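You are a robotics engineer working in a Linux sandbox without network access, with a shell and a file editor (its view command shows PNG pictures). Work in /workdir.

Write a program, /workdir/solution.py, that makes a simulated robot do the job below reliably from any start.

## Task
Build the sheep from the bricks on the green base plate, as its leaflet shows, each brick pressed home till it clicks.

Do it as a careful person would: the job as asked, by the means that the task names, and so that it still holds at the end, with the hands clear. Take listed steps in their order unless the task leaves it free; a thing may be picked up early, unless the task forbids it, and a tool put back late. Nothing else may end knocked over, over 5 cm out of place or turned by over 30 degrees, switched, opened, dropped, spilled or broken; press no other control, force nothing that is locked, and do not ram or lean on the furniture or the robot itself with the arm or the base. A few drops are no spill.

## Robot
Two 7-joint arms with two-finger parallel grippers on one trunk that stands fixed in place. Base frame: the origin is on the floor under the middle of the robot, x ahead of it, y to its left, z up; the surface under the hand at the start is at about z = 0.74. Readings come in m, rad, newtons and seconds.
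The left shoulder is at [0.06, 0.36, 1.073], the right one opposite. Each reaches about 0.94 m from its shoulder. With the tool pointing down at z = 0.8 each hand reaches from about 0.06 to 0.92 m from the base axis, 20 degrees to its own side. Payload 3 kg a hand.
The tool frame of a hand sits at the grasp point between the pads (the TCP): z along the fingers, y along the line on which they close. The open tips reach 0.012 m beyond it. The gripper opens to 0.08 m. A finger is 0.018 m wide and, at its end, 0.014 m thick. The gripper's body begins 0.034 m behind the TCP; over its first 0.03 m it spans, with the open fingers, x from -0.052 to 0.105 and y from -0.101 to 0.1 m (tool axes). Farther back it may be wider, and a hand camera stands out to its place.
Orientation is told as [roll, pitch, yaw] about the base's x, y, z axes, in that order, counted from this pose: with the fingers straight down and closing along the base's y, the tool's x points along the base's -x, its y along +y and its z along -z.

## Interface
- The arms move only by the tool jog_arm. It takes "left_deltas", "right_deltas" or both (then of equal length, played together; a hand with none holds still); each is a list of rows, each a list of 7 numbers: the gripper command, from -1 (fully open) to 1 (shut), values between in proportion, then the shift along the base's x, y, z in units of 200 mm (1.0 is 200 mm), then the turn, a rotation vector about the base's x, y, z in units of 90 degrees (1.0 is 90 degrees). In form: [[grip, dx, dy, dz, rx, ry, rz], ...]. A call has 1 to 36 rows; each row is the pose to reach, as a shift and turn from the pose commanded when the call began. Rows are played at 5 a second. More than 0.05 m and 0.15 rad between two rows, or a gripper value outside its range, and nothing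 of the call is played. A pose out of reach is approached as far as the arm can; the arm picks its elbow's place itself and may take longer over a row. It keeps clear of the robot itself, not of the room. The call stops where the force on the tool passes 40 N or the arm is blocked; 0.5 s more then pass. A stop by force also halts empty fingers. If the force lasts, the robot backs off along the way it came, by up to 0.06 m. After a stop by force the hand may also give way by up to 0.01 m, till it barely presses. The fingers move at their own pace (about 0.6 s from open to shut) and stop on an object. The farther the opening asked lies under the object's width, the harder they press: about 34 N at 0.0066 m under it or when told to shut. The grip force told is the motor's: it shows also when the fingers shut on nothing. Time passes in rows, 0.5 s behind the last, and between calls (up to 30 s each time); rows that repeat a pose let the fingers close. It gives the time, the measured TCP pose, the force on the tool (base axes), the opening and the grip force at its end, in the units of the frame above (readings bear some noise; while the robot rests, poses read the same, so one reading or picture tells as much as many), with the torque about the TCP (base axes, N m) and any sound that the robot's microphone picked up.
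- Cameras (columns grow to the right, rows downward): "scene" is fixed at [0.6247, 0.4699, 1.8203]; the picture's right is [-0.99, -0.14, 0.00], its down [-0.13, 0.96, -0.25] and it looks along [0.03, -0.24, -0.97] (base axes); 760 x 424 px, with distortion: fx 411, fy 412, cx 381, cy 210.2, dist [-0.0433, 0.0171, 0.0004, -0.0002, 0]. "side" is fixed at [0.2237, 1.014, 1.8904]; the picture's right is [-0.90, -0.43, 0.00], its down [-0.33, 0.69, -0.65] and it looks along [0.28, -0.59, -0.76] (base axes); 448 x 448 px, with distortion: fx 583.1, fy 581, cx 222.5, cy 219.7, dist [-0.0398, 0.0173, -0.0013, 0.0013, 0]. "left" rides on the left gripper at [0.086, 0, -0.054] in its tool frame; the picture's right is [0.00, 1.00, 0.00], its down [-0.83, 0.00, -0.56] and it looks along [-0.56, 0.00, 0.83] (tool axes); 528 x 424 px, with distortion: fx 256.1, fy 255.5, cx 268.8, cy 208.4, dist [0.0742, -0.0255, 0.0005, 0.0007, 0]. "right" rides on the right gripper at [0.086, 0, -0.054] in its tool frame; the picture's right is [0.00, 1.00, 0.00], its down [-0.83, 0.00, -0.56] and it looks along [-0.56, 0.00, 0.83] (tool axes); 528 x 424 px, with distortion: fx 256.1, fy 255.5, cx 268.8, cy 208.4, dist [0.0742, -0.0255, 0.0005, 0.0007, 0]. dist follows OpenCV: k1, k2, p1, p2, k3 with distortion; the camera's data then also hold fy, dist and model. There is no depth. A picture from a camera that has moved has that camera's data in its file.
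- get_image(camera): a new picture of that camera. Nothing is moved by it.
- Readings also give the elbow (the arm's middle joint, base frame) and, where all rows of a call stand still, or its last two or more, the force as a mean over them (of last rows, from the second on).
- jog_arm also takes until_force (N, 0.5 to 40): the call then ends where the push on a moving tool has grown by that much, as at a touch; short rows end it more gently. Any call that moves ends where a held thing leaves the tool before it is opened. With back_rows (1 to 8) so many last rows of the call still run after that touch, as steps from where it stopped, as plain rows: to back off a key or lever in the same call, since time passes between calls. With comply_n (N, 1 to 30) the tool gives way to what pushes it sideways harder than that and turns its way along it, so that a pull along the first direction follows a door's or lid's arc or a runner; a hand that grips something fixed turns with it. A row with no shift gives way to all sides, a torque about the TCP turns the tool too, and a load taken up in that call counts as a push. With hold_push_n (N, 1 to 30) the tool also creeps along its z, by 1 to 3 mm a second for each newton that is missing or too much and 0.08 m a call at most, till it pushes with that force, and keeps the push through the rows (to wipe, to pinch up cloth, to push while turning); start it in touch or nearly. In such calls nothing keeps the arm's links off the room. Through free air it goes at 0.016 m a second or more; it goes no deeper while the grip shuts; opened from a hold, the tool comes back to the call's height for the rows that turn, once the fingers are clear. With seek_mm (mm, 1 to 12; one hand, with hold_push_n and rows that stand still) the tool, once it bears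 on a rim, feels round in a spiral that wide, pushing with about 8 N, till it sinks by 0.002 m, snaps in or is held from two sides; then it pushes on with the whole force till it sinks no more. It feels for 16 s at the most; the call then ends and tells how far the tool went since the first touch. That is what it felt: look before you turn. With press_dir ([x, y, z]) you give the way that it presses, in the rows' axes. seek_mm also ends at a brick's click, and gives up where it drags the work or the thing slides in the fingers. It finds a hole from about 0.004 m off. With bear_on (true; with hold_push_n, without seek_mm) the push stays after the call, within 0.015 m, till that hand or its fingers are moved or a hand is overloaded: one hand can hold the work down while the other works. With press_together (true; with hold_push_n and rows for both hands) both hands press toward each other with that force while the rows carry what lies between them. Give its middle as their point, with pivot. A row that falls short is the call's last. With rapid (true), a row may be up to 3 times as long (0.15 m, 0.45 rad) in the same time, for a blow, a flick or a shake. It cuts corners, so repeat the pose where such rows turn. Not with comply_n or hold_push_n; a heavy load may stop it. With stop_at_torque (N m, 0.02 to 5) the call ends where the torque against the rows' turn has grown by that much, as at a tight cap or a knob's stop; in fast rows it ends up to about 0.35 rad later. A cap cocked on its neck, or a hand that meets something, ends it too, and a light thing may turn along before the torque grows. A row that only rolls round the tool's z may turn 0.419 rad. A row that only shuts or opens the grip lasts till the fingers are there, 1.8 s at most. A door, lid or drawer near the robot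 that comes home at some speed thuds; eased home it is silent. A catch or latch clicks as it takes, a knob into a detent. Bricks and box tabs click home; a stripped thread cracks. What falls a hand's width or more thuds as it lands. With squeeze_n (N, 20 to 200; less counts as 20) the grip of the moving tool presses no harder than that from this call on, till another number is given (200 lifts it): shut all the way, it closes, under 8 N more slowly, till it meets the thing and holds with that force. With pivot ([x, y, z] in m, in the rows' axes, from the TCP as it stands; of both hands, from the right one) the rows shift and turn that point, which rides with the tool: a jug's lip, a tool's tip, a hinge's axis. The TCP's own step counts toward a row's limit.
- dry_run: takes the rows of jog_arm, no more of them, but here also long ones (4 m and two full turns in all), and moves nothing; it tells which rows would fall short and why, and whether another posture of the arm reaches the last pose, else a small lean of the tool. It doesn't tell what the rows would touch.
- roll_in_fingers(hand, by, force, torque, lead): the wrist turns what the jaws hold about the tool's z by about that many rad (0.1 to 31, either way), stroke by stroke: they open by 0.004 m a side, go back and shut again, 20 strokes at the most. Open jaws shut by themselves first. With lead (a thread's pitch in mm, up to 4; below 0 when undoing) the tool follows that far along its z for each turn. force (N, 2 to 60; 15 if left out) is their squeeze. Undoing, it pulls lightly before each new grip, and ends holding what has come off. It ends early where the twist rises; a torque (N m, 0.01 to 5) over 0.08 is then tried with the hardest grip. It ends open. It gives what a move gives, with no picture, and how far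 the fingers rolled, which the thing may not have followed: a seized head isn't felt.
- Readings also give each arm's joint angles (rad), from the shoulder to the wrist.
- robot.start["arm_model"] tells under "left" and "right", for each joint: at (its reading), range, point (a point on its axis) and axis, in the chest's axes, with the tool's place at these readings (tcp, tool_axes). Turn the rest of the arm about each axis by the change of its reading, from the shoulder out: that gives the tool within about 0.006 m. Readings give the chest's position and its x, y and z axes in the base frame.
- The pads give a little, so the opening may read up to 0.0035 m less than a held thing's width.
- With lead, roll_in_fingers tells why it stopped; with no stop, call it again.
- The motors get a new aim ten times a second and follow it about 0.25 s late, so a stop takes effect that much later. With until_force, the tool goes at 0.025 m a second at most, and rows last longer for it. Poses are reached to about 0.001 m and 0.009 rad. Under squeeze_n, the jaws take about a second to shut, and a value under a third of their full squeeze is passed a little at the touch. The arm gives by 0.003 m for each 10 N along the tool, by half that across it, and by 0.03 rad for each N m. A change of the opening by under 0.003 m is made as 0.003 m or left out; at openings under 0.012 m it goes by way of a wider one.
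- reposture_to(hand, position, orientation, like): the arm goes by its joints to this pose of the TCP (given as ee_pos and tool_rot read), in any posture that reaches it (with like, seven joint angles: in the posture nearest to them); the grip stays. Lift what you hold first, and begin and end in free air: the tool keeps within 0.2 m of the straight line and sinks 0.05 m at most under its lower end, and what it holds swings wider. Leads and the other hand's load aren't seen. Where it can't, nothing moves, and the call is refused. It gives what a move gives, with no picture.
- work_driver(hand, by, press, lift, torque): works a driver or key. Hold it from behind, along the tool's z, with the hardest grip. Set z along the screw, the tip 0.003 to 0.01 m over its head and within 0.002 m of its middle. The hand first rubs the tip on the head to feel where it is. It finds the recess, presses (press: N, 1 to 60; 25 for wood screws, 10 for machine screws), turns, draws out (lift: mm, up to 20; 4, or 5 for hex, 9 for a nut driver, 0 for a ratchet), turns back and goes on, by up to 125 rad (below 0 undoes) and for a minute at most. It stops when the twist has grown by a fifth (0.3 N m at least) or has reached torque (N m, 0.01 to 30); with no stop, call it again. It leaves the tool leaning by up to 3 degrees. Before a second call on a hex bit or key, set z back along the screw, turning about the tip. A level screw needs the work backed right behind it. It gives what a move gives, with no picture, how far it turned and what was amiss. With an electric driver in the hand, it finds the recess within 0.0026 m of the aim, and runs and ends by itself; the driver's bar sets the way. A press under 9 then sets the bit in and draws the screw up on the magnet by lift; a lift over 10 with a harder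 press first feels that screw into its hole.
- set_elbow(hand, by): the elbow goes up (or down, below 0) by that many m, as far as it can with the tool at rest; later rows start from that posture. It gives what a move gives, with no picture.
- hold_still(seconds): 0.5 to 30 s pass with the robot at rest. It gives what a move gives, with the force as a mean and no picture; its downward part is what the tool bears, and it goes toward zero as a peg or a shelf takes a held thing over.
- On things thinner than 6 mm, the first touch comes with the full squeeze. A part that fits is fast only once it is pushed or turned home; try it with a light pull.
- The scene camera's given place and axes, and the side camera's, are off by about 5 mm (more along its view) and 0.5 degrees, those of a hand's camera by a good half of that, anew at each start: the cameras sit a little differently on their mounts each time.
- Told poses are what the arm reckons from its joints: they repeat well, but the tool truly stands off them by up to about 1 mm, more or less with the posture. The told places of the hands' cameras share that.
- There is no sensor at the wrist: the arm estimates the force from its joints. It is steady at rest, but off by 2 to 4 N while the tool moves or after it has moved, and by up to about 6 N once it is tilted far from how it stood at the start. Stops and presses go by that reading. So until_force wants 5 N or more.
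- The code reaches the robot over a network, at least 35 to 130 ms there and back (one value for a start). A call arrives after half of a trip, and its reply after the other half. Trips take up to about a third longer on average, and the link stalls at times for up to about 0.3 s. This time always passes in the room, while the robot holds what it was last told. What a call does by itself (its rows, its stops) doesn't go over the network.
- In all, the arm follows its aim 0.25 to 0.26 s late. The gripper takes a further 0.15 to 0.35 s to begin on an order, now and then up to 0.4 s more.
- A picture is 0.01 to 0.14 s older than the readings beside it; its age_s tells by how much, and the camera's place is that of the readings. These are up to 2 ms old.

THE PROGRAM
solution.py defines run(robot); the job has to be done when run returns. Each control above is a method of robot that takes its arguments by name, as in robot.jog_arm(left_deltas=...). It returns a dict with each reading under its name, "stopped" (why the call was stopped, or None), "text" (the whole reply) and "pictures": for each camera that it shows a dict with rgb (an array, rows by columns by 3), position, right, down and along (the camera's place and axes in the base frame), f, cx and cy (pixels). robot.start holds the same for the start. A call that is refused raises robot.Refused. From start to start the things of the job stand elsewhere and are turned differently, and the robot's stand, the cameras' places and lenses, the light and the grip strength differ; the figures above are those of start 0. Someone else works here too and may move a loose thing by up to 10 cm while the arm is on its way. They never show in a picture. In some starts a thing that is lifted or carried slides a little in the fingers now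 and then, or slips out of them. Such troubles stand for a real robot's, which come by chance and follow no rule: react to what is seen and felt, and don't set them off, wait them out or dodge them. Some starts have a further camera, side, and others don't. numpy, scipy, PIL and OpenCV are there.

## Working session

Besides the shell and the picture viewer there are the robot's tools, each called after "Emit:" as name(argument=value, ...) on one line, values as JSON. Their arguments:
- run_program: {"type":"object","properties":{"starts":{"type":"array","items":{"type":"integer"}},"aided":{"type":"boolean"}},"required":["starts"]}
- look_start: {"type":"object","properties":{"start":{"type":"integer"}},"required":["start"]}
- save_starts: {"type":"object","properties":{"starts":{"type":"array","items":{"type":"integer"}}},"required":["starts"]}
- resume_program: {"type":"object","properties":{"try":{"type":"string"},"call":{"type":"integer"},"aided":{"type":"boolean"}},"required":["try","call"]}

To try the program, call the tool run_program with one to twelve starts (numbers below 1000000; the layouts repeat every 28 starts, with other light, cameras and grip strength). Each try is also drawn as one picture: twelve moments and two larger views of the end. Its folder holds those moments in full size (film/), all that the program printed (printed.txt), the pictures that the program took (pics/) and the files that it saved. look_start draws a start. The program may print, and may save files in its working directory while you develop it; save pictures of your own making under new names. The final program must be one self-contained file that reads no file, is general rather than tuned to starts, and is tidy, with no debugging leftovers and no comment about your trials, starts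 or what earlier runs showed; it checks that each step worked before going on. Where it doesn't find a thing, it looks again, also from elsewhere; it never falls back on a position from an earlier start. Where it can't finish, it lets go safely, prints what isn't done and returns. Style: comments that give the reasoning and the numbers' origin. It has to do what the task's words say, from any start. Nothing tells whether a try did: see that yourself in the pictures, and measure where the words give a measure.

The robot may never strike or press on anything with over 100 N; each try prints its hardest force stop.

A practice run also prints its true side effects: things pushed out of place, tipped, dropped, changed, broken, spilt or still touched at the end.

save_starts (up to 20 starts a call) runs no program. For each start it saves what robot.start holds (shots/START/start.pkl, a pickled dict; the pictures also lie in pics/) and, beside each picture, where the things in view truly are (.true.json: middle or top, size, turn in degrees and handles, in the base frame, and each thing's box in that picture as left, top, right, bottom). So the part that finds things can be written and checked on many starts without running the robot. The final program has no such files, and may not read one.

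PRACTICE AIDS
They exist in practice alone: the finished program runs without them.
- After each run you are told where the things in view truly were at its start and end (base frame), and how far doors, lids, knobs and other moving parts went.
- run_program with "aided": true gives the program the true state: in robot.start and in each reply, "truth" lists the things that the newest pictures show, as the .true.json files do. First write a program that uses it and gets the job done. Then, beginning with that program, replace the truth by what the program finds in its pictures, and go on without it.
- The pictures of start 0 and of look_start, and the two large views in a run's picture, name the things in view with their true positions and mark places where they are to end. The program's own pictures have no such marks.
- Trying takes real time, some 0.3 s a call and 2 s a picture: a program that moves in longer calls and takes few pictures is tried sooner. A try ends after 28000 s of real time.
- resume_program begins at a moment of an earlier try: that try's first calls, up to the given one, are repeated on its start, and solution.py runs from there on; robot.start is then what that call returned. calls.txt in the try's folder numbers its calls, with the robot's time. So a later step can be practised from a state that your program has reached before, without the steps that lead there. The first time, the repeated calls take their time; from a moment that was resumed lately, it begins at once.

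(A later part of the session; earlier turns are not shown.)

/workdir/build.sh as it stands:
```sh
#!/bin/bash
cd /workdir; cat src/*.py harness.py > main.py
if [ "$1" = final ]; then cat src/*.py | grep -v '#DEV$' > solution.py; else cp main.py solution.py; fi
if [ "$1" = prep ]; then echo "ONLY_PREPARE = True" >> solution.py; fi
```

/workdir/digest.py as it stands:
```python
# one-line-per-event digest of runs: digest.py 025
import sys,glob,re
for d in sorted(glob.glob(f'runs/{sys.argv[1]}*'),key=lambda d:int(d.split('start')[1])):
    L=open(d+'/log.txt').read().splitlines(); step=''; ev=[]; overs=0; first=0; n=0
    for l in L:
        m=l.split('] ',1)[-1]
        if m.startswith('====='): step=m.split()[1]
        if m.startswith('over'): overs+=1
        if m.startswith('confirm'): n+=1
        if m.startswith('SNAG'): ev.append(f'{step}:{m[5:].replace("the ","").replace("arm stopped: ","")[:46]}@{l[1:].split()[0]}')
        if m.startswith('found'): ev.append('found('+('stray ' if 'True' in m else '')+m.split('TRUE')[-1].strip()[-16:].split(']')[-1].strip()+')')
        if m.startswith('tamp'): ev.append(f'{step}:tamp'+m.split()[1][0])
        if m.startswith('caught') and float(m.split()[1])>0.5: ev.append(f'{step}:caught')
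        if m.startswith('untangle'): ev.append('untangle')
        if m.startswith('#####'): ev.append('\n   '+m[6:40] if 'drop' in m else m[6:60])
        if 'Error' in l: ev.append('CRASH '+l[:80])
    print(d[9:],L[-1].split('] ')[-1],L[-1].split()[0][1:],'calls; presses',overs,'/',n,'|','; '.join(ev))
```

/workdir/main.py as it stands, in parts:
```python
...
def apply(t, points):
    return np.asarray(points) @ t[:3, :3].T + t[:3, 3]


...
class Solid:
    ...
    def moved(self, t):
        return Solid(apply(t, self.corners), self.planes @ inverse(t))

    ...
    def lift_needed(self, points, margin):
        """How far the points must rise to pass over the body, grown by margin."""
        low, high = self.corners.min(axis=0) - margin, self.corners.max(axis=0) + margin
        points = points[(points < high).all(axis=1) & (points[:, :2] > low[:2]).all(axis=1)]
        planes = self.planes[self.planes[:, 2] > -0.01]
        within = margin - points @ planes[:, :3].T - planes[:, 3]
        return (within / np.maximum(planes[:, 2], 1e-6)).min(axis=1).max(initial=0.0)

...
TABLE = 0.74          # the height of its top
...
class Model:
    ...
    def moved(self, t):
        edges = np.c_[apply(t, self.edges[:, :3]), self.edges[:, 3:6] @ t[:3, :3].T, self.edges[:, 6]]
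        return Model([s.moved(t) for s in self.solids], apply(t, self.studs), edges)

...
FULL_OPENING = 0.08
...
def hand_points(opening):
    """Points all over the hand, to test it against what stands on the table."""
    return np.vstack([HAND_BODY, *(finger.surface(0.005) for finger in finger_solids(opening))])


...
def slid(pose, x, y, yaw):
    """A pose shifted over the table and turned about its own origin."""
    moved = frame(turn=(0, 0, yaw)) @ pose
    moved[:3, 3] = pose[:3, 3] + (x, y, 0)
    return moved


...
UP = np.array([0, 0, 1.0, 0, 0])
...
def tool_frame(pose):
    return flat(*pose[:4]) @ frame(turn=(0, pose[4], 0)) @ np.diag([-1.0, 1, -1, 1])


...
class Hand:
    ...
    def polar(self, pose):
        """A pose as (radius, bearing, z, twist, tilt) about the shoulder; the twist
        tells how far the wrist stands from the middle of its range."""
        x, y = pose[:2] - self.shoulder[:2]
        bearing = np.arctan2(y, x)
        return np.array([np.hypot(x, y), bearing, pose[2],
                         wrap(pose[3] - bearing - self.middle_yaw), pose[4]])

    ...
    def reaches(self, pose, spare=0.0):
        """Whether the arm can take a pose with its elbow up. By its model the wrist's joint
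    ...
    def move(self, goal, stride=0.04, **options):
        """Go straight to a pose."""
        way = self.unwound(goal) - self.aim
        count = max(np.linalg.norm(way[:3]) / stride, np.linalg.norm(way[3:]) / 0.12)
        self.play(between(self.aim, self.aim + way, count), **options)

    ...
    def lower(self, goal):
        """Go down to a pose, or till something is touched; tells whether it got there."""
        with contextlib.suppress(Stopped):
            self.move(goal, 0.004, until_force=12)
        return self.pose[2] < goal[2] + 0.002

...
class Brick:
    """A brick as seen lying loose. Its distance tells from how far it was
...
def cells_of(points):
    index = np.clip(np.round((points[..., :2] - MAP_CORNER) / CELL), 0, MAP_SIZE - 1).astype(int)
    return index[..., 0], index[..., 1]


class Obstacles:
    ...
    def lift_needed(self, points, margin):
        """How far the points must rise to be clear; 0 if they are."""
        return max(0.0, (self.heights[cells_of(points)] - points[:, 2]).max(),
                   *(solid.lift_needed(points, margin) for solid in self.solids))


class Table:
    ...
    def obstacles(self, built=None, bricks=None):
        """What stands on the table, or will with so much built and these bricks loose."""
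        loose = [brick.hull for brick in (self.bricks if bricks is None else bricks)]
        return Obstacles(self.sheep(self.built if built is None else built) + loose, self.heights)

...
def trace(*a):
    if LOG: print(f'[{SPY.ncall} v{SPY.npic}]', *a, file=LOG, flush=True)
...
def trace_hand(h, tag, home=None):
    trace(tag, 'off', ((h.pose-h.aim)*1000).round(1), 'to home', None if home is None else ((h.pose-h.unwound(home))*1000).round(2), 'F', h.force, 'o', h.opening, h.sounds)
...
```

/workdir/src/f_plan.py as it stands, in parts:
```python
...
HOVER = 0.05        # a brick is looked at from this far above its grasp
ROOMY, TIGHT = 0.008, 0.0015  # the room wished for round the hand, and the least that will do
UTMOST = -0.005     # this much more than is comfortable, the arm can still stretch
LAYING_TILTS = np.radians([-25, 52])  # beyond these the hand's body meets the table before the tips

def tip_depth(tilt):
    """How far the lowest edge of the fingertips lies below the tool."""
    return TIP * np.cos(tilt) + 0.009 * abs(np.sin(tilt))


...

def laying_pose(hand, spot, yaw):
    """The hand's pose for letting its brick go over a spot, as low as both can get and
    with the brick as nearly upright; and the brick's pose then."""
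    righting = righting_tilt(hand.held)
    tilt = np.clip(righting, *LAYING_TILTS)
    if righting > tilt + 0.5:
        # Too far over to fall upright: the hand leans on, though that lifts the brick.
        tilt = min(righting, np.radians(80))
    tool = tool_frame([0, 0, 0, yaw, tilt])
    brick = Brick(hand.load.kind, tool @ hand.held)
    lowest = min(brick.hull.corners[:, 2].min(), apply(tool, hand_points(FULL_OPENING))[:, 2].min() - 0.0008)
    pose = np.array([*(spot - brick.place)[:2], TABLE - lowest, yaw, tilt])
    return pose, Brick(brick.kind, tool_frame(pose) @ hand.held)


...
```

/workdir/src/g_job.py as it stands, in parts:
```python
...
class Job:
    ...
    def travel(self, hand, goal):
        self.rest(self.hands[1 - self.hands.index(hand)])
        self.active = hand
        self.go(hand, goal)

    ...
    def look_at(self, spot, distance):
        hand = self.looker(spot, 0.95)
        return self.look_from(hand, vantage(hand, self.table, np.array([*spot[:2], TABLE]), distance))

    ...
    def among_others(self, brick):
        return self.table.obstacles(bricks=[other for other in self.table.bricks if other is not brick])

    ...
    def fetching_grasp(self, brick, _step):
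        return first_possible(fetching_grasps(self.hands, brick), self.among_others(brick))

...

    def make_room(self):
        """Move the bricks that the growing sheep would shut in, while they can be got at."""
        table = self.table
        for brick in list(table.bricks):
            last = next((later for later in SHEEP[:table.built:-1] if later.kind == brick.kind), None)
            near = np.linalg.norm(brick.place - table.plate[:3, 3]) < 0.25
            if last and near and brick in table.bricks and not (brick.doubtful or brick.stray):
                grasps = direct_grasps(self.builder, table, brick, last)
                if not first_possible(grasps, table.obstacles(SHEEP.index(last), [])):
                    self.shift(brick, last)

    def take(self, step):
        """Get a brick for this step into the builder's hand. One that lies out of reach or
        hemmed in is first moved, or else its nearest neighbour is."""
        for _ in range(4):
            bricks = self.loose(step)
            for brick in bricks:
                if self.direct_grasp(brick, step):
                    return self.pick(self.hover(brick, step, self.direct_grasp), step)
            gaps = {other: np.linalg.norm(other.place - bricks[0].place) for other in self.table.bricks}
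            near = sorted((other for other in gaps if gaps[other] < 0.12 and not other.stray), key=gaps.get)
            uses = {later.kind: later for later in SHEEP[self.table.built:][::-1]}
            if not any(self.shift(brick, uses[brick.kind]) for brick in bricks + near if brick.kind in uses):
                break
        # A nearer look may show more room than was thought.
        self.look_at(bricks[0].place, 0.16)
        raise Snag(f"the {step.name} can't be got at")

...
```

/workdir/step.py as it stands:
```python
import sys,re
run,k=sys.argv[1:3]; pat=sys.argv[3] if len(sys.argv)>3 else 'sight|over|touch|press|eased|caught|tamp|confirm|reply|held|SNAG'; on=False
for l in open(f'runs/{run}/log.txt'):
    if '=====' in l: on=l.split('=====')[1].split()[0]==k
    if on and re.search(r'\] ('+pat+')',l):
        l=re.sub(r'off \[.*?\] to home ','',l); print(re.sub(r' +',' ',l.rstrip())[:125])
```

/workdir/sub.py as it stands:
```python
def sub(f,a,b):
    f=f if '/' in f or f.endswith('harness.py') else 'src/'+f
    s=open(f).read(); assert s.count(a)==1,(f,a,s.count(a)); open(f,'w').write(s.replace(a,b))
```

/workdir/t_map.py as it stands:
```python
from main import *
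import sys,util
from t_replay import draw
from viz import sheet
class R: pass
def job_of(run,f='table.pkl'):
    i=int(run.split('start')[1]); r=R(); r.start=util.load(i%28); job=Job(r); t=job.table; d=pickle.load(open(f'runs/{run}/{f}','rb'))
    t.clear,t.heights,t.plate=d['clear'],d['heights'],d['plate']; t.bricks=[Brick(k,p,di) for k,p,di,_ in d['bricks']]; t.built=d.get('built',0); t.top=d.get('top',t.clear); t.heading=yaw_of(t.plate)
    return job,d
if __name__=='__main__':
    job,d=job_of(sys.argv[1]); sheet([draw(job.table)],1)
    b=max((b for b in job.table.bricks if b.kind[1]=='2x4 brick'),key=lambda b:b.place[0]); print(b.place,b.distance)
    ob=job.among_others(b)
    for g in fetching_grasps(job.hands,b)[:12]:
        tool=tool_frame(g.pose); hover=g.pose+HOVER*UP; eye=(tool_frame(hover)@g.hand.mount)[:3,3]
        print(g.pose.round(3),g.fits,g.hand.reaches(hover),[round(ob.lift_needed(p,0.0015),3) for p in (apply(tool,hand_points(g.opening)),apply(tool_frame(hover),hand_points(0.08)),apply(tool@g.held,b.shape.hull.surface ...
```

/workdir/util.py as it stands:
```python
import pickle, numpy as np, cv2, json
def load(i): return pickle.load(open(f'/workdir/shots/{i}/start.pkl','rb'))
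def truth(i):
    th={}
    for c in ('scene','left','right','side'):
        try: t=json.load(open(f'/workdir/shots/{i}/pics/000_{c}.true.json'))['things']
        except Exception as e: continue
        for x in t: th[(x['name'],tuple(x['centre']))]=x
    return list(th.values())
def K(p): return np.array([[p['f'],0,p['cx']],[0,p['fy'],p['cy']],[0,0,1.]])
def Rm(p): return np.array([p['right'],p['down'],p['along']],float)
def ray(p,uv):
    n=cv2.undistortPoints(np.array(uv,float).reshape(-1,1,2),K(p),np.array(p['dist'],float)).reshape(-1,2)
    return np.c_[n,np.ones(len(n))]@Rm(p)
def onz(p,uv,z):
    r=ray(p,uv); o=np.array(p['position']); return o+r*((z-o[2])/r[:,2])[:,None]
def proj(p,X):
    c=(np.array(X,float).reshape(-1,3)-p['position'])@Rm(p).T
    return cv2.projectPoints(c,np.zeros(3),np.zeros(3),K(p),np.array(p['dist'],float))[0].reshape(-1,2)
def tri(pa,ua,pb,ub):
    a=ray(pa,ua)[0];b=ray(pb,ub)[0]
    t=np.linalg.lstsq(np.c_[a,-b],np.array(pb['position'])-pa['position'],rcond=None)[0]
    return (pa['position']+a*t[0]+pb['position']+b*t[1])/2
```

```bash
cd /workdir && cat > e1.py <<'E'
from sub import sub
sub('f_plan.py','''def laying_pose(hand, spot, yaw):''','''def dragging_way(hands, brick, obstacles):
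    """For a brick that the jaws can't get round: a hand, its pose with the shut fingertips
    on the brick, and a shift that draws the brick nearer. None if there is no such way."""
    for near, tilt, turn, veer, hand in itertools.product(
            (0, 0.5), np.radians([25, 35, 45]), np.radians([0, -20, 20, -35, 35]), np.radians([0, -35, 35]), hands):
        bearing = hand.polar(np.array([*brick.place, 0, 0]))[1]
        inward = -np.array([np.cos(bearing + veer), np.sin(bearing + veer), 0])
        # Pressed near its front, it may trip; so its middle is tried first.
        x, y, _ = brick.place + near * inward * ((brick.hull.corners - brick.place) @ inward).max()
        pose = np.array([x, y, brick.hull.corners[:, 2].max() + tip_depth(tilt), bearing + np.pi + turn, tilt])
        points = np.vstack([apply(tool_frame(pose), hand_points(0)), apply(brick.pose, brick.shape.skin) + (0, 0, 0.001)])
        if (hand.reaches(pose, UTMOST) and hand.reaches(pose + HOVER * UP, UTMOST)
                and not any(obstacles.lift_needed(points + way * inward, TIGHT) for way in np.arange(0, DRAG + 0.01, 0.01))):
            return hand, pose, np.array([*(DRAG * inward), 0, 0])
    return None


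def laying_pose(hand, spot, yaw):''')
sub('f_plan.py','''LAYING_TILTS =''','''DRAG = 0.06         # how far a brick is dragged at a time
LAYING_TILTS =''')
sub('g_job.py','''    def make_room(self):''','''    def drag(self, brick):
        """Draw a brick into the open under the fingertips; tells whether there was a way."""
        way = dragging_way(self.hands, brick, self.among_others(brick))
        if not way:
            return False
        hand, pose, shift = way
        trace('drag', hand.side, pose.round(3), shift.round(3))  #DEV
        hand.asked_opening = 0
        self.travel(hand, pose + HOVER * UP)
        # 4 mm make 9 N; or else the tips' edge has sunk between the studs, and hooks them.
        hand.lower(pose - 0.004 * UP)
        trace_hand(hand, 'on it')  #DEV
        hand.move(hand.aim + shift, 0.005)
        trace_hand(hand, 'dragged')  #DEV
        hand.move(hand.aim + HOVER * UP, 0.01)
        hand.asked_opening, brick.doubtful = FULL_OPENING, True
        self.look_at(brick.place + shift[:3], 0.22)
        return True

    def make_room(self):''')
sub('g_job.py','''        hemmed in is first moved, or else its nearest neighbour is."""''','''        hemmed in is first moved or dragged, or else its nearest neighbour is moved."""''')
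sub('g_job.py','''            if not any(self.shift(brick, uses[brick.kind]) for brick in bricks + near if brick.kind in uses):
                break''','''            if not (any(self.shift(brick, step) for brick in bricks) or any(self.drag(brick) for brick in bricks)
                    or any(self.shift(brick, uses[brick.kind]) for brick in near if brick.kind in uses)):
                break''')
E
python e1.py && ./build.sh && cat > t_drag.py <<'E'
from t_map import *
run=sys.argv[1]; job,d=job_of(run); xy=np.array(eval(sys.argv[2])); b=min(job.table.bricks,key=lambda b:np.linalg.norm(b.place[:2]-xy))
t0=time.time(); w=dragging_way(job.hands,b,job.among_others(b)); print(w and (w[0].side,w[1][:3],np.degrees(w[1][3:]),w[2]),time.time()-t0)
job.table.bricks.remove(b); b=Brick(b.kind,slid(b.pose,*w[2][:2],0),0.2); job.table.bricks.append(b)
g=job.fetching_grasp(b,None); print(g and g.pose)
E
python t_drag.py 020_start25 0.9,0.597
```

```text
None 0.11361289024353027Traceback (most recent call last):
  File "/workdir/t_drag.py", line 4, in <module>
    job.table.bricks.remove(b); b=Brick(b.kind,slid(b.pose,*w[2][:2],0),0.2); job.table.bricks.append(b)
                                                            ~^^^
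TypeError: 'NoneType' object is not subscriptable
```

```bash
cd /workdir && cat > t_drag2.py <<'E'
from t_map import *
run=sys.argv[1]; job,d=job_of(run); xy=np.array(eval(sys.argv[2])); brick=min(job.table.bricks,key=lambda b:np.linalg.norm(b.place[:2]-xy)); ob=job.among_others(brick); hand=job.hands[0]
for near,tilt,turn in itertools.product((0,.5),np.radians([25,35,45,52]),np.radians([0,-20,-35])):
        bearing = hand.polar(np.array([*brick.place, 0, 0]))[1]
        inward = -np.array([np.cos(bearing), np.sin(bearing), 0])
        x, y, _ = brick.place + near * inward * ((brick.hull.corners - brick.place) @ inward).max()
        pose = np.array([x, y, brick.hull.corners[:, 2].max() + tip_depth(tilt), bearing + np.pi + turn, tilt])
        P=apply(tool_frame(pose), hand_points(0)); need=ob.heights[cells_of(P)]-P[:,2]; i=need.argmax()
        print(near,np.degrees([tilt,turn]),hand.reaches(pose,UTMOST),hand.reaches(pose+HOVER*UP,UTMOST),need[i].round(3),P[i].round(3),hand_points(0)[i].round(3),[round(float(ob.lift_needed(apply(brick.pose, brick.shape.skin)+(0,0,.001)+w*inward,TIGHT)),3) for w in (0,.02,.04,.06)])
H=job.table.heights
print(np.round(H[cells_of(np.stack(np.meshgrid(np.arange(.84,.93,.01),np.arange(.48,.60,.01),indexing='ij'),-1))]-TABLE,3))
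E
python t_drag2.py 020_start25 0.9,0.597; python - <<'E'
import json
for x in json.load(open('/workdir/shots/25/pics/000_scene.true.json')) if 0 else []: pass
import util
for x in util.truth(25):
    if 'leaflet' in x['name'] or 'two-by-four brick' in x['name']: print(x)
E
```

```text
0 [25.  0.] False True 0.062 [0.935 0.502 0.819] [ 0.025  0.101 -0.034] [0.0, 0.0, 0.0, 0.0]
0 [ 25. -20.] False False 0.005 [0.903 0.525 0.819] [ 0.025  0.072 -0.034] [0.0, 0.0, 0.0, 0.0]
0 [ 25. -35.] False False -0.023 [0.897 0.598 0.763] [-0.009 -0.     0.012] [0.0, 0.0, 0.0, 0.0]
0 [35.  0.] True True 0.051 [0.928 0.501 0.82 ] [ 0.025  0.101 -0.034] [0.0, 0.0, 0.0, 0.0]
0 [ 35. -20.] False False -0.015 [0.893 0.497 0.82 ] [ 0.025  0.101 -0.034] [0.0, 0.0, 0.0, 0.0]
0 [ 35. -35.] False False -0.023 [0.899 0.598 0.763] [-0.009 -0.     0.012] [0.0, 0.0, 0.0, 0.0]
0 [45.  0.] True True 0.033 [0.921 0.499 0.82 ] [ 0.025  0.101 -0.034] [0.0, 0.0, 0.0, 0.0]
0 [ 45. -20.] False False -0.022 [0.87  0.527 0.802] [ 0.     0.072 -0.034] [0.0, 0.0, 0.0, 0.0]
0 [ 45. -35.] False False -0.023 [0.902 0.597 0.763] [-0.009 -0.     0.012] [0.0, 0.0, 0.0, 0.0]
0 [52.  0.] True True 0.025 [0.916 0.497 0.818] [ 0.025  0.101 -0.034] [0.0, 0.0, 0.0, 0.0]
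0 [ 52. -20.] False False -0.019 [0.868 0.527 0.799] [ 0.     0.072 -0.034] [0.0, 0.0, 0.0, 0.0]
0 [ 52. -35.] False False -0.023 [0.903 0.596 0.763] [-0.009 -0.     0.012] [0.0, 0.0, 0.0, 0.0]
0.5 [25.  0.] True True 0.034 [0.918 0.498 0.819] [ 0.025  0.101 -0.034] [0.0, 0.0, 0.0, 0.0]
0.5 [ 25. -20.] False False -0.023 [0.88  0.593 0.763] [-0.009 -0.     0.012] [0.0, 0.0, 0.0, 0.0]
0.5 [ 25. -35.] False False -0.023 [0.88  0.594 0.763] [-0.009 -0.     0.012] [0.0, 0.0, 0.0, 0.0]
0.5 [35.  0.] True True 0.014 [0.911 0.496 0.82 ] [ 0.025  0.101 -0.034] [0.0, 0.0, 0.0, 0.0]
0.5 [ 35. -20.] False False -0.023 [0.882 0.593 0.763] [-0.009 -0.     0.012] [0.0, 0.0, 0.0, 0.0]
0.5 [ 35. -35.] False False -0.023 [0.882 0.593 0.763] [-0.009 -0.     0.012] [0.0, 0.0, 0.0, 0.0]
0.5 [45.  0.] True True 0.005 [0.904 0.494 0.82 ] [ 0.025  0.101 -0.034] [0.0, 0.0, 0.0, 0.0]
0.5 [ 45. -20.] False False -0.023 [0.885 0.592 0.763] [-0.009 -0.     0.012] [0.0, 0.0, 0.0, 0.0]
0.5 [ 45. -35.] False False -0.023 [0.885 0.592 0.763] [-0.009 -0.     0.012] [0.0, 0.0, 0.0, 0.0]
0.5 [52.  0.] True True 0.001 [0.87  0.484 0.779] [-0.025  0.101 -0.034] [0.0, 0.0, 0.0, 0.0]
0.5 [ 52. -20.] False False -0.023 [0.887 0.592 0.763] [-0.009 -0.     0.012] [0.0, 0.0, 0.0, 0.0]
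0.5 [ 52. -35.] False False -0.023 [0.886 0.591 0.763] [-0.009 -0.     0.012] [0.0, 0.0, 0.0, 0.0]
[[0.    0.    0.    0.    0.    0.    0.    0.    0.    0.    0.    0.   ]
 [0.    0.    0.    0.    0.    0.    0.    0.    0.    0.    0.    0.   ]
 [0.    0.    0.    0.    0.    0.    0.    0.    0.    0.    0.    0.   ]
 [0.04  0.04  0.04  0.04  0.04  0.009 0.009 0.    0.    0.    0.    0.   ]
 [0.04  0.04  0.04  0.04  0.04  0.04  0.028 0.019 0.    0.    0.    0.   ]
 [0.056 0.056 0.056 0.056 0.056 0.047 0.047 0.038 0.    0.    0.    0.   ]
 [0.075 0.075 0.075 0.075 0.075 0.066 0.066 0.056 0.    0.    0.    0.   ]
 [0.094 0.094 0.094 0.094 0.094 0.085 0.085 0.075 0.    0.    0.    0.   ]
 [0.113 0.113 0.113 0.113 0.113 0.103 0.103 0.094 0.    0.    0.    0.   ]
 [0.132 0.132 0.132 0.132 0.132 0.122 0.122 0.113 0.    0.    0.    0.   ]]
{'name': 'white two-by-four brick', 'centre': [0.705, 0.57, 0.752], 'size': [0.064, 0.032, 0.023], 'yaw': 153.0, 'tilt': 0, 'foot_top_z': [0.74, 0.763], 'box': [137, 272, 161, 296]}
{'name': 'white two-by-four brick', 'centre': [0.9, 0.597, 0.752], 'size': [0.064, 0.032, 0.023], 'yaw': 46.0, 'tilt': 0, 'foot_top_z': [0.74, 0.763], 'box': [67, 265, 94, 285]}
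{'name': 'white two-by-four brick', 'centre': [0.43, 0.29, 0.752], 'size': [0.064, 0.032, 0.023], 'yaw': -166.0, 'tilt': 0, 'foot_top_z': [0.74, 0.763], 'box': [260, 230, 281, 242]}
```

```bash
cd /workdir && cat > e1.py <<'E'
from sub import sub
sub('f_plan.py','''    for near, tilt, turn, veer, hand in itertools.product(
            (0, 0.5), np.radians([25, 35, 45]), np.radians([0, -20, 20, -35, 35]), np.radians([0, -35, 35]), hands):''','''    tilts, turns = np.radians([25, -25, 35, -35, 45]), np.radians([0, -12, 12, -25, 25, -40, 40])
    for near, veer, tilt, turn, hand in itertools.product((0, 0.5), np.radians([0, -35, 35]), tilts, turns, hands):''')
sub('f_plan.py','''tip_depth(tilt), bearing + np.pi + turn, tilt])
        points = np.vstack([apply(tool_frame(pose), hand_points(0))''','''tip_depth(tilt), bearing + np.pi * (tilt > 0) + turn, tilt])
        points = np.vstack([apply(tool_frame(pose), hand_points(0))''')
E
python e1.py && ./build.sh && python t_drag.py 020_start25 0.9,0.597
```

```text
('left', array([0.8997, 0.5974, 0.7782]), array([ -9.2055, -35.    ]), array([-0.0577, -0.0163, -0.    ,  0.    ,  0.    ])) 0.04953408241271973
[0.842  0.5811 0.7604 2.3726 0.2618]
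```

Emit:
run_program(starts=[25,2,39,31,33,36,38,40], aided=true)

```text
start 25: the program ran to its end; ended at 747 s after 476 calls; force stops 0; side effects: none; picture: runs/026_start25/film.png
truly, at the start (base frame, m): green base plate middle [0.614, 0.359, 0.745], turned 98.0 degrees; black two-by-two brick middle [0.801, 0.464, 0.752], turned -82.0 degrees; black two-by-two brick middle [0.641, 0.491, 0.752], turned -10.0 degrees; white two-by-six building plate middle [0.446, 0.142, 0.745], turned 137.0 degrees; white two-by-four brick middle [0.705, 0.57, 0.752], turned 153.0 degrees; white two-by-four brick middle [0.9, 0.597, 0.752], turned 46.0 degrees; white two-by-four brick middle [0.43, 0.29, 0.752], turned -166.0 degrees; white two-by-two sloped brick middle [0.861, 0.713, 0.752], turned 57.0 degrees; white two-by-two brick middle [0.707, 0.118, 0.752], turned 15.0 degrees; white two-by-four building plate middle [0.484, 0.498, 0.745], turned -113.0 degrees; red two-by-two building plate middle [0.785, 0.021, 0.745], turned 27.0 degrees; black two-by-three brick middle [0.607, 0.177, 0.752], turned 138.0 degrees; black one-by-four building plate middle [0.403, 0.555, 0.745], turned 24.0 degrees; black two-by-two sloped brick middle [0.537, 0.16, 0.752], turned 158.0 degrees; white one-by-two brick middle [0.587, 0.487, 0.752], turned 64.0 degrees; yellow round brick middle [0.628, 0.025, 0.752], turned 110.0 degrees
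truly, at the end (base frame, m): green base plate middle [0.611, 0.36, 0.745], turned 98.0 degrees; black two-by-two brick middle [0.616, 0.328, 0.758], turned -171.0 degrees; black two-by-two brick middle [0.606, 0.391, 0.758], turned -82.0 degrees; white two-by-six building plate middle [0.611, 0.36, 0.771], turned 98.0 degrees; white two-by-four brick middle [0.616, 0.328, 0.784], turned 98.0 degrees; white two-by-four brick middle [0.611, 0.36, 0.803], turned -82.0 degrees; white two-by-four brick middle [0.607, 0.391, 0.784], turned -82.0 degrees; white two-by-two sloped brick middle [0.604, 0.407, 0.803], turned 98.0 degrees; white two-by-two brick middle [0.618, 0.312, 0.803], turned 8.0 degrees; white two-by-four building plate middle [0.611, 0.36, 0.816], turned -82.0 degrees; red two-by-two building plate middle [0.618, 0.312, 0.816], turned 98.0 degrees; black two-by-three brick middle [0.619, 0.304, 0.828], turned 98.0 degrees; black one-by-four building plate middle [0.617, 0.32, 0.841], turned 9.0 degrees; black two-by-two sloped brick middle [0.62, 0.296, 0.848], turned -82.0 degrees; white one-by-two brick middle [0.617, 0.32, 0.854], turned 8.0 degrees; yellow round brick middle [0.57, 0.418, 0.758], turned -172.0 degrees
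The sheep is built.

start 2: the program ran to its end; ended at 1308 s after 759 calls; force stops 0; side effects: none; picture: runs/026_start2/film.png
truly, at the start (base frame, m): green base plate middle [0.523, 0.299, 0.745], turned 95.0 degrees; black two-by-two brick middle [0.63, 0.326, 0.752], turned 13.0 degrees; black two-by-two brick middle [0.52, 0.07, 0.752], turned -26.0 degrees; white two-by-six building plate middle [0.773, -0.08, 0.745], turned -128.0 degrees; white two-by-four brick middle [0.363, 0.345, 0.752], turned -122.0 degrees; white two-by-four brick middle [0.734, 0.375, 0.752], turned 28.0 degrees; white two-by-four brick middle [0.65, 0.247, 0.752], turned -171.0 degrees; white two-by-two sloped brick middle [0.643, 0.409, 0.752], turned -74.0 degrees; white two-by-two brick middle [0.74, 0.148, 0.752], turned 28.0 degrees; white two-by-four building plate middle [0.594, 0.546, 0.745], turned -57.0 degrees; red two-by-two building plate middle [0.546, -0.032, 0.745], turned -151.0 degrees; black two-by-three brick middle [0.75, 0.266, 0.752], turned -125.0 degrees; black one-by-four building plate middle [0.636, 0.641, 0.745], turned 69.0 degrees; black two-by-two sloped brick middle [0.633, 0.19, 0.752], turned -60.0 degrees; white one-by-two brick middle [0.476, 0.552, 0.752], turned -169.0 degrees; yellow round brick middle [0.553, 0.166, 0.752], turned 160.0 degrees
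truly, at the end (base frame, m): green base plate middle [0.519, 0.299, 0.745], turned 96.0 degrees; black two-by-two brick middle [0.522, 0.267, 0.758], turned 6.0 degrees; black two-by-two brick middle [0.516, 0.331, 0.758], turned 6.0 degrees; white two-by-six building plate middle [0.519, 0.299, 0.771], turned -84.0 degrees; white two-by-four brick middle [0.516, 0.331, 0.784], turned -84.0 degrees; white two-by-four brick middle [0.519, 0.299, 0.803], turned 96.0 degrees; white two-by-four brick middle [0.522, 0.267, 0.784], turned -84.0 degrees; white two-by-two sloped brick middle [0.524, 0.251, 0.803], turned -84.0 degrees; white two-by-two brick middle [0.514, 0.347, 0.803], turned 96.0 degrees; white two-by-four building plate middle [0.519, 0.299, 0.816], turned -84.0 degrees; red two-by-two building plate middle [0.514, 0.347, 0.816], turned -84.0 degrees; black two-by-three brick middle [0.513, 0.355, 0.828], turned 96.0 degrees; black one-by-four building plate middle [0.515, 0.339, 0.841], turned 6.0 degrees; black two-by-two sloped brick middle [0.512, 0.363, 0.848], turned 96.0 degrees; white one-by-two brick middle [0.515, 0.339, 0.854], turned -174.0 degrees; yellow round brick middle [0.56, 0.159, 0.752], turned -85.0 degrees
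Giving up: the base plate isn't where it was. Not built in: yellow round brick

start 39: the program ran to its end; ended at 747 s after 477 calls; force stops 0; side effects: none; picture: runs/026_start39/film.png
truly, at the start (base frame, m): green base plate middle [0.497, 0.296, 0.745], turned 90.0 degrees; black two-by-two brick middle [0.538, 0.107, 0.752], turned -131.0 degrees; black two-by-two brick middle [0.75, 0.011, 0.752], turned -129.0 degrees; white two-by-six building plate middle [0.627, 0.185, 0.745], turned 131.0 degrees; white two-by-four brick middle [0.774, 0.381, 0.752], turned -62.0 degrees; white two-by-four brick middle [0.423, 0.43, 0.752], turned -32.0 degrees; white two-by-four brick middle [0.388, 0.188, 0.752], turned -102.0 degrees; white two-by-two sloped brick middle [0.678, 0.278, 0.752], turned 108.0 degrees; white two-by-two brick middle [0.616, -0.075, 0.752], turned 38.0 degrees; white two-by-four building plate middle [0.68, 0.439, 0.745], turned -148.0 degrees; red two-by-two building plate middle [0.701, -0.078, 0.745], turned 169.0 degrees; black two-by-three brick middle [0.864, -0.045, 0.752], turned -28.0 degrees; black one-by-four building plate middle [0.638, 0.364, 0.745], turned 160.0 degrees; black two-by-two sloped brick middle [0.677, 0.026, 0.752], turned -168.0 degrees; white one-by-two brick middle [0.677, 0.549, 0.752], turned -60.0 degrees; yellow round brick middle [0.449, 0.026, 0.752], turned -60.0 degrees
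truly, at the end (base frame, m): green base plate middle [0.489, 0.3, 0.745], turned 90.0 degrees; black two-by-two brick middle [0.489, 0.268, 0.758], turned -89.0 degrees; black two-by-two brick middle [0.488, 0.332, 0.758], turned -90.0 degrees; white two-by-six building plate middle [0.489, 0.3, 0.771], turned 91.0 degrees; white two-by-four brick middle [0.489, 0.3, 0.803], turned -89.0 degrees; white two-by-four brick middle [0.488, 0.332, 0.784], turned -89.0 degrees; white two-by-four brick middle [0.489, 0.268, 0.784], turned -89.0 degrees; white two-by-two sloped brick middle [0.489, 0.252, 0.803], turned -89.0 degrees; white two-by-two brick middle [0.488, 0.348, 0.803], turned 90.0 degrees; white two-by-four building plate middle [0.489, 0.3, 0.816], turned -89.0 degrees; red two-by-two building plate middle [0.488, 0.348, 0.816], turned -180.0 degrees; black two-by-three brick middle [0.488, 0.356, 0.829], turned 90.0 degrees; black one-by-four building plate middle [0.488, 0.34, 0.841], turned -180.0 degrees; black two-by-two sloped brick middle [0.488, 0.364, 0.848], turned 90.0 degrees; white one-by-two brick middle [0.488, 0.34, 0.854], turned 1.0 degrees; yellow round brick middle [0.521, 0.236, 0.758], turned -89.0 degrees
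The sheep is built.

start 31: the program ran to its end; ended at 680 s after 459 calls; force stops 0; side effects: none; picture: runs/026_start31/film.png
truly, at the start (base frame, m): green base plate middle [0.563, 0.164, 0.745], turned -85.0 degrees; black two-by-two brick middle [0.364, 0.309, 0.752], turned 162.0 degrees; black two-by-two brick middle [0.664, 0.225, 0.752], turned -32.0 degrees; white two-by-six building plate middle [0.65, 0.331, 0.745], turned -80.0 degrees; white two-by-four brick middle [0.598, 0.439, 0.752], turned -59.0 degrees; white two-by-four brick middle [0.756, 0.608, 0.752], turned 147.0 degrees; white two-by-four brick middle [0.625, -0.047, 0.752], turned -1.0 degrees; white two-by-two sloped brick middle [0.42, 0.393, 0.752], turned -10.0 degrees; white two-by-two brick middle [0.883, -0.044, 0.752], turned 25.0 degrees; white two-by-four building plate middle [0.575, 0.546, 0.745], turned -153.0 degrees; red two-by-two building plate middle [0.392, 0.046, 0.745], turned 89.0 degrees; black two-by-three brick middle [0.527, -0.051, 0.752], turned -157.0 degrees; black one-by-four building plate middle [0.717, 0.521, 0.745], turned -10.0 degrees; black two-by-two sloped brick middle [0.665, 0.156, 0.752], turned -94.0 degrees; white one-by-two brick middle [0.496, 0.399, 0.752], turned 97.0 degrees; yellow round brick middle [0.458, 0.207, 0.752], turned -16.0 degrees
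truly, at the end (base frame, m): green base plate middle [0.559, 0.164, 0.745], turned -85.0 degrees; black two-by-two brick middle [0.562, 0.132, 0.758], turned -175.0 degrees; black two-by-two brick middle [0.557, 0.195, 0.758], turned 5.0 degrees; white two-by-six building plate middle [0.559, 0.164, 0.771], turned -85.0 degrees; white two-by-four brick middle [0.562, 0.132, 0.784], turned -85.0 degrees; white two-by-four brick middle [0.559, 0.164, 0.803], turned 95.0 degrees; white two-by-four brick middle [0.557, 0.195, 0.784], turned 95.0 degrees; white two-by-two sloped brick middle [0.555, 0.211, 0.803], turned 95.0 degrees; white two-by-two brick middle [0.563, 0.116, 0.803], turned 5.0 degrees; white two-by-four building plate middle [0.559, 0.164, 0.816], turned 95.0 degrees; red two-by-two building plate middle [0.563, 0.116, 0.816], turned 95.0 degrees; black two-by-three brick middle [0.564, 0.108, 0.829], turned -85.0 degrees; black one-by-four building plate middle [0.562, 0.124, 0.841], turned 5.0 degrees; black two-by-two sloped brick middle [0.564, 0.1, 0.848], turned -85.0 degrees; white one-by-two brick middle [0.562, 0.124, 0.854], turned 5.0 degrees; yellow round brick middle [0.522, 0.225, 0.758], turned 5.0 degrees
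The sheep is built.

start 33: the program ran to its end; ended at 706 s after 471 calls; force stops 0; side effects: none; picture: runs/026_start33/film.png
truly, at the start (base frame, m): green base plate middle [0.519, 0.372, 0.745], turned -103.0 degrees; black two-by-two brick middle [0.617, 0.604, 0.752], turned -53.0 degrees; black two-by-two brick middle [0.741, 0.274, 0.752], turned 101.0 degrees; white two-by-six building plate middle [0.663, 0.253, 0.745], turned -91.0 degrees; white two-by-four brick middle [0.692, 0.354, 0.752], turned -36.0 degrees; white two-by-four brick middle [0.381, 0.723, 0.752], turned -55.0 degrees; white two-by-four brick middle [0.494, 0.035, 0.752], turned 136.0 degrees; white two-by-two sloped brick middle [0.774, 0.54, 0.752], turned -63.0 degrees; white two-by-two brick middle [0.655, -0.052, 0.752], turned -49.0 degrees; white two-by-four building plate middle [0.705, 0.604, 0.745], turned -71.0 degrees; red two-by-two building plate middle [0.737, 0.421, 0.745], turned 170.0 degrees; black two-by-three brick middle [0.588, -0.012, 0.752], turned -66.0 degrees; black one-by-four building plate middle [0.504, 0.613, 0.745], turned -44.0 degrees; black two-by-two sloped brick middle [0.45, 0.111, 0.752], turned 154.0 degrees; white one-by-two brick middle [0.831, 0.692, 0.752], turned -43.0 degrees; yellow round brick middle [0.388, 0.296, 0.752], turned 109.0 degrees
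truly, at the end (base frame, m): green base plate middle [0.518, 0.374, 0.745], turned -103.0 degrees; black two-by-two brick middle [0.511, 0.343, 0.758], turned -103.0 degrees; black two-by-two brick middle [0.525, 0.406, 0.758], turned 167.0 degrees; white two-by-six building plate middle [0.518, 0.374, 0.771], turned -103.0 degrees; white two-by-four brick middle [0.526, 0.406, 0.784], turned -103.0 degrees; white two-by-four brick middle [0.518, 0.374, 0.803], turned -103.0 degrees; white two-by-four brick middle [0.511, 0.343, 0.784], turned -103.0 degrees; white two-by-two sloped brick middle [0.529, 0.421, 0.803], turned 77.0 degrees; white two-by-two brick middle [0.507, 0.328, 0.803], turned -13.0 degrees; white two-by-four building plate middle [0.518, 0.374, 0.816], turned -103.0 degrees; red two-by-two building plate middle [0.507, 0.328, 0.816], turned 77.0 degrees; black two-by-three brick middle [0.506, 0.32, 0.829], turned -103.0 degrees; black one-by-four building plate middle [0.509, 0.335, 0.841], turned -13.0 degrees; black two-by-two sloped brick middle [0.504, 0.312, 0.848], turned -103.0 degrees; white one-by-two brick middle [0.509, 0.336, 0.854], turned -13.0 degrees; yellow round brick middle [0.501, 0.444, 0.758], turned -103.0 degrees
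The sheep is built.

start 36: the program ran to its end; ended at 1083 s after 713 calls; force stops 1, the hardest at 40 N; side effects: none; picture: runs/026_start36/film.png
truly, at the start (base frame, m): green base plate middle [0.632, 0.35, 0.745], turned -9.0 degrees; black two-by-two brick middle [0.769, 0.45, 0.752], turned 22.0 degrees; black two-by-two brick middle [0.73, 0.217, 0.752], turned -176.0 degrees; white two-by-six building plate middle [0.569, 0.104, 0.745], turned -138.0 degrees; white two-by-four brick middle [0.773, 0.656, 0.752], turned -40.0 degrees; white two-by-four brick middle [0.623, 0.639, 0.752], turned -166.0 degrees; white two-by-four brick middle [0.788, 0.538, 0.752], turned 70.0 degrees; white two-by-two sloped brick middle [0.697, 0.664, 0.752], turned 128.0 degrees; white two-by-two brick middle [0.472, 0.258, 0.752], turned -148.0 degrees; white two-by-four building plate middle [0.506, 0.468, 0.745], turned 95.0 degrees; red two-by-two building plate middle [0.633, 0.248, 0.745], turned -91.0 degrees; black two-by-three brick middle [0.445, 0.176, 0.752], turned -53.0 degrees; black one-by-four building plate middle [0.626, 0.461, 0.745], turned 174.0 degrees; black two-by-two sloped brick middle [0.742, 0.034, 0.752], turned -61.0 degrees; white one-by-two brick middle [0.878, 0.331, 0.752], turned 130.0 degrees; yellow round brick middle [0.835, 0.26, 0.752], turned -99.0 degrees
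truly, at the end (base frame, m): green base plate middle [0.638, 0.348, 0.745], turned -9.0 degrees; black two-by-two brick middle [0.606, 0.352, 0.758], turned -9.0 degrees; black two-by-two brick middle [0.669, 0.343, 0.758], turned 171.0 degrees; white two-by-six building plate middle [0.638, 0.348, 0.771], turned 171.0 degrees; white two-by-four brick middle [0.637, 0.348, 0.803], turned -8.0 degrees; white two-by-four brick middle [0.606, 0.352, 0.784], turned 171.0 degrees; white two-by-four brick middle [0.669, 0.343, 0.784], turned -9.0 degrees; white two-by-two sloped brick middle [0.685, 0.34, 0.803], turned -9.0 degrees; white two-by-two brick middle [0.59, 0.355, 0.803], turned -98.0 degrees; white two-by-four building plate middle [0.637, 0.348, 0.816], turned -8.0 degrees; red two-by-two building plate middle [0.59, 0.355, 0.816], turned 171.0 degrees; black two-by-three brick middle [0.582, 0.356, 0.828], turned -9.0 degrees; black one-by-four building plate middle [0.598, 0.353, 0.841], turned 81.0 degrees; black two-by-two sloped brick middle [0.574, 0.357, 0.848], turned 171.0 degrees; white one-by-two brick middle [0.5, 0.359, 0.752], turned -68.0 degrees; yellow round brick middle [0.835, 0.26, 0.752], turned -99.0 degrees
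Giving up: the white 1x2 brick can't be got at. Not built in: white 1x2 brick, yellow round brick

start 38: the program ran to its end; ended at 630 s after 426 calls; force stops 0; side effects: none; picture: runs/026_start38/film.png
truly, at the start (base frame, m): green base plate middle [0.438, 0.468, 0.745], turned -119.0 degrees; black two-by-two brick middle [0.693, 0.489, 0.752], turned 56.0 degrees; black two-by-two brick middle [0.721, 0.235, 0.752], turned -48.0 degrees; white two-by-six building plate middle [0.731, 0.34, 0.745], turned -4.0 degrees; white two-by-four brick middle [0.781, 0.682, 0.752], turned 97.0 degrees; white two-by-four brick middle [0.733, 0.598, 0.752], turned 150.0 degrees; white two-by-four brick middle [0.59, 0.181, 0.752], turned 74.0 degrees; white two-by-two sloped brick middle [0.502, 0.767, 0.752], turned 64.0 degrees; white two-by-two brick middle [0.605, 0.254, 0.752], turned -32.0 degrees; white two-by-four building plate middle [0.482, 0.673, 0.745], turned -51.0 degrees; red two-by-two building plate middle [0.766, 0.122, 0.745], turned 84.0 degrees; black two-by-three brick middle [0.489, 0.287, 0.752], turned 49.0 degrees; black one-by-four building plate middle [0.611, 0.415, 0.745], turned 58.0 degrees; black two-by-two sloped brick middle [0.476, 0.134, 0.752], turned 67.0 degrees; white one-by-two brick middle [0.652, 0.724, 0.752], turned -133.0 degrees; yellow round brick middle [0.614, 0.067, 0.752], turned 99.0 degrees
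truly, at the end (base frame, m): green base plate middle [0.432, 0.464, 0.745], turned -119.0 degrees; black two-by-two brick middle [0.448, 0.492, 0.758], turned 61.0 degrees; black two-by-two brick middle [0.417, 0.436, 0.758], turned -29.0 degrees; white two-by-six building plate middle [0.432, 0.464, 0.771], turned 61.0 degrees; white two-by-four brick middle [0.432, 0.464, 0.803], turned 61.0 degrees; white two-by-four brick middle [0.448, 0.492, 0.784], turned 61.0 degrees; white two-by-four brick middle [0.417, 0.436, 0.784], turned 61.0 degrees; white two-by-two sloped brick middle [0.456, 0.506, 0.803], turned 61.0 degrees; white two-by-two brick middle [0.409, 0.422, 0.803], turned -29.0 degrees; white two-by-four building plate middle [0.432, 0.464, 0.816], turned -119.0 degrees; red two-by-two building plate middle [0.409, 0.422, 0.816], turned 151.0 degrees; black two-by-three brick middle [0.405, 0.415, 0.828], turned 61.0 degrees; black one-by-four building plate middle [0.413, 0.429, 0.841], turned 151.0 degrees; black two-by-two sloped brick middle [0.401, 0.408, 0.848], turned -119.0 degrees; white one-by-two brick middle [0.413, 0.429, 0.854], turned 151.0 degrees; yellow round brick middle [0.436, 0.536, 0.758], turned 151.0 degrees
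The sheep is built.

start 40: the program ran to its end; ended at 724 s after 475 calls; force stops 0; side effects: none; picture: runs/026_start40/film.png
truly, at the start (base frame, m): green base plate middle [0.509, 0.323, 0.745], turned -50.0 degrees; black two-by-two brick middle [0.674, 0.419, 0.752], turned 52.0 degrees; black two-by-two brick middle [0.75, 0.151, 0.752], turned 88.0 degrees; white two-by-six building plate middle [0.391, 0.05, 0.745], turned 20.0 degrees; white two-by-four brick middle [0.68, 0.212, 0.752], turned -113.0 degrees; white two-by-four brick middle [0.486, 0.65, 0.752], turned 75.0 degrees; white two-by-four brick middle [0.61, 0.117, 0.752], turned -150.0 degrees; white two-by-two sloped brick middle [0.747, 0.301, 0.752], turned 54.0 degrees; white two-by-two brick middle [0.608, -0.094, 0.752], turned 140.0 degrees; white two-by-four building plate middle [0.448, 0.537, 0.745], turned -78.0 degrees; red two-by-two building plate middle [0.638, -0.017, 0.745], turned -65.0 degrees; black two-by-three brick middle [0.521, 0.152, 0.752], turned 52.0 degrees; black one-by-four building plate middle [0.714, 0.552, 0.745], turned -112.0 degrees; black two-by-two sloped brick middle [0.675, 0.357, 0.752], turned -126.0 degrees; white one-by-two brick middle [0.463, 0.454, 0.752], turned 167.0 degrees; yellow round brick middle [0.703, -0.025, 0.752], turned 75.0 degrees
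truly, at the end (base frame, m): green base plate middle [0.506, 0.32, 0.745], turned -49.0 degrees; black two-by-two brick middle [0.527, 0.295, 0.758], turned 41.0 degrees; black two-by-two brick middle [0.485, 0.344, 0.758], turned 41.0 degrees; white two-by-six building plate middle [0.505, 0.319, 0.771], turned 131.0 degrees; white two-by-four brick middle [0.526, 0.295, 0.784], turned -49.0 degrees; white two-by-four brick middle [0.505, 0.319, 0.803], turned -49.0 degrees; white two-by-four brick middle [0.484, 0.344, 0.784], turned -49.0 degrees; white two-by-two sloped brick middle [0.537, 0.283, 0.803], turned -49.0 degrees; white two-by-two brick middle [0.474, 0.356, 0.803], turned -139.0 degrees; white two-by-four building plate middle [0.505, 0.319, 0.816], turned -49.0 degrees; red two-by-two building plate middle [0.474, 0.356, 0.816], turned -49.0 degrees; black two-by-three brick middle [0.468, 0.362, 0.829], turned 131.0 degrees; black one-by-four building plate middle [0.479, 0.35, 0.841], turned -139.0 degrees; black two-by-two sloped brick middle [0.463, 0.368, 0.848], turned 131.0 degrees; white one-by-two brick middle [0.479, 0.35, 0.855], turned -139.0 degrees; yellow round brick middle [0.572, 0.292, 0.758], turned 41.0 degrees
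The sheep is built.
```

```bash
cd /workdir; python digest.py 026 | cut -c1-220 | head -90
```

```text
start2 END 14 real 1881 cpu 79 759 calls; presses 14 / 14 | 14:base plate isn't where it was@435; 14:base plate isn't where it was@463; 14:base plate isn't where it was@491; 14:base plate isn't where it was@519; 14:base 
start25 END 15 real 1084 cpu 54 476 calls; presses 15 / 15 | 
start31 END 15 real 1009 cpu 54 459 calls; presses 15 / 15 | untangle
start33 END 15 real 997 cpu 53 471 calls; presses 15 / 15 | 5:no grasp will do for white slope@173
start36 END 13 real 1707 cpu 174 713 calls; presses 25 / 13 | 12:black slope won't go onto its studs@480; 13:white 1x2 brick won't go onto its studs@588; 13:white 1x2 brick has gone astray@593; found(tilt 0 mine 4); 13:w
start38 END 15 real 921 cpu 50 426 calls; presses 15 / 15 | 
start39 END 15 real 1041 cpu 53 477 calls; presses 16 / 15 | 11:black 1x4 plate isn't where it was@341
start40 END 15 real 1047 cpu 54 475 calls; presses 18 / 15 | 
```

```bash
cd /workdir && python step.py 026_start2 14 | cut -c1-200 | head -40
```

```text
[430 v78] held 0.63 slid 0.63 0.1 swivel 0.62 -1.40 0.00 0.70 | -0 -30 -0
[430 v78] sight -0.45 -0.53 133.10 | 1 2 -4 TRUE [ 0. -1. 133.] tilt 0
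[435 v79] held 0.56 slid 0.57 0.1 swivel 0.57 0.70 0.00 -0.70 | 0 0 0
[435 v79] SNAG the base plate isn't where it was
[458 v82] held 0.62 slid 0.64 0.7 swivel 0.63 0.70 0.00 -1.40 | 0 0 0
[458 v82] sight -1.16 1.00 133.30 | -1 -2 -2 TRUE [ -1. 1. 134.] tilt 0
[463 v83] held 0.53 slid 0.58 0.7 swivel 0.59 0.70 -0.00 -1.40 | 0 0 0
[463 v83] SNAG the base plate isn't where it was
[486 v86] held 0.63 slid 0.63 0.4 swivel 0.58 1.40 0.00 -2.10 | -0 -60 0
[486 v86] sight -0.94 0.67 133.30 | -2 -1 -1 TRUE [ -1. 1. 134.] tilt 0
[491 v87] held 0.55 slid 0.55 0.1 swivel 0.56 1.40 0.00 -1.40 | 0 0 0
[491 v87] SNAG the base plate isn't where it was
[514 v90] held 0.67 slid 0.65 0.4 swivel 0.66 -1.40 0.00 0.70 | 0 0 0
[514 v90] sight -1.03 0.68 133.20 | 1 2 -4 TRUE [ -1. 1. 134.] tilt 0
[519 v91] held 0.55 slid 0.55 0.4 swivel 0.57 2.80 0.00 -3.50 | 0 -60 -0
[519 v91] SNAG the base plate isn't where it was
[542 v94] held 0.49 slid 0.66 -1.1 swivel 0.64 2.10 0.00 -0.70 | -0 -60 -0
[542 v94] sight -0.69 0.56 133.00 | -2 -1 3 TRUE [ -1. 1. 132.] tilt 0
[547 v95] held 0.44 slid 0.58 -1.4 swivel 0.57 3.50 0.00 -2.10 | 0 -60 -0
[547 v95] SNAG the base plate isn't where it was
[570 v98] held 0.62 slid 0.67 0.7 swivel 0.61 0.70 -0.00 -2.10 | 0 -60 -0
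[570 v98] sight -0.61 1.18 132.90 | -2 -1 -0 TRUE [ -1. 1. 133.] tilt 0
[575 v99] held 0.54 slid 0.56 0.7 swivel 0.56 0.70 0.00 -1.40 | 0 0 0
[575 v99] SNAG the base plate isn't where it was
[601 v102] held 0.65 slid 0.68 0.4 swivel 0.63 1.40 0.00 -2.10 | 0 -60 -0
[601 v102] sight -0.36 0.78 133.00 | 2 -2 -0 TRUE [ 0. 0. 133.] tilt 0
[606 v103] held 0.55 slid 0.55 0.1 swivel 0.58 1.40 0.00 -1.40 | 0 0 0
[606 v103] SNAG the base plate isn't where it was
[629 v106] held 0.63 slid 0.65 0.7 swivel 0.66 -0.00 0.00 -0.70 | -0 -30 0
[629 v106] sight -0.48 0.28 133.20 | -3 2 4 TRUE [ 0. 0. 133.] tilt 0
[634 v107] held 0.54 slid 0.57 0.4 swivel 0.58 1.40 0.00 -1.40 | 0 0 0
[634 v107] SNAG the base plate isn't where it was
[657 v110] held 0.64 slid 0.64 0.4 swivel 0.64 -0.70 0.00 0.00 | 0 0 0
[657 v110] sight -0.76 1.16 132.90 | -0 -2 -0 TRUE [ -1. 1. 133.] tilt 0
[662 v111] held 0.56 slid 0.56 0.4 swivel 0.56 1.40 -0.00 -1.40 | 0 0 0
[662 v111] SNAG the base plate isn't where it was
[687 v114] held 0.48 slid 0.64 -1.1 swivel 0.62 2.10 0.00 -0.70 | -0 -60 0
[687 v114] sight -0.60 0.55 133.00 | -0 -2 2 TRUE [ 0. 0. 132.] tilt 0
[692 v115] held 0.48 slid 0.57 -1.1 swivel 0.58 0.70 0.00 0.70 | 0 0 0
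[692 v115] SNAG the base plate isn't where it was
```

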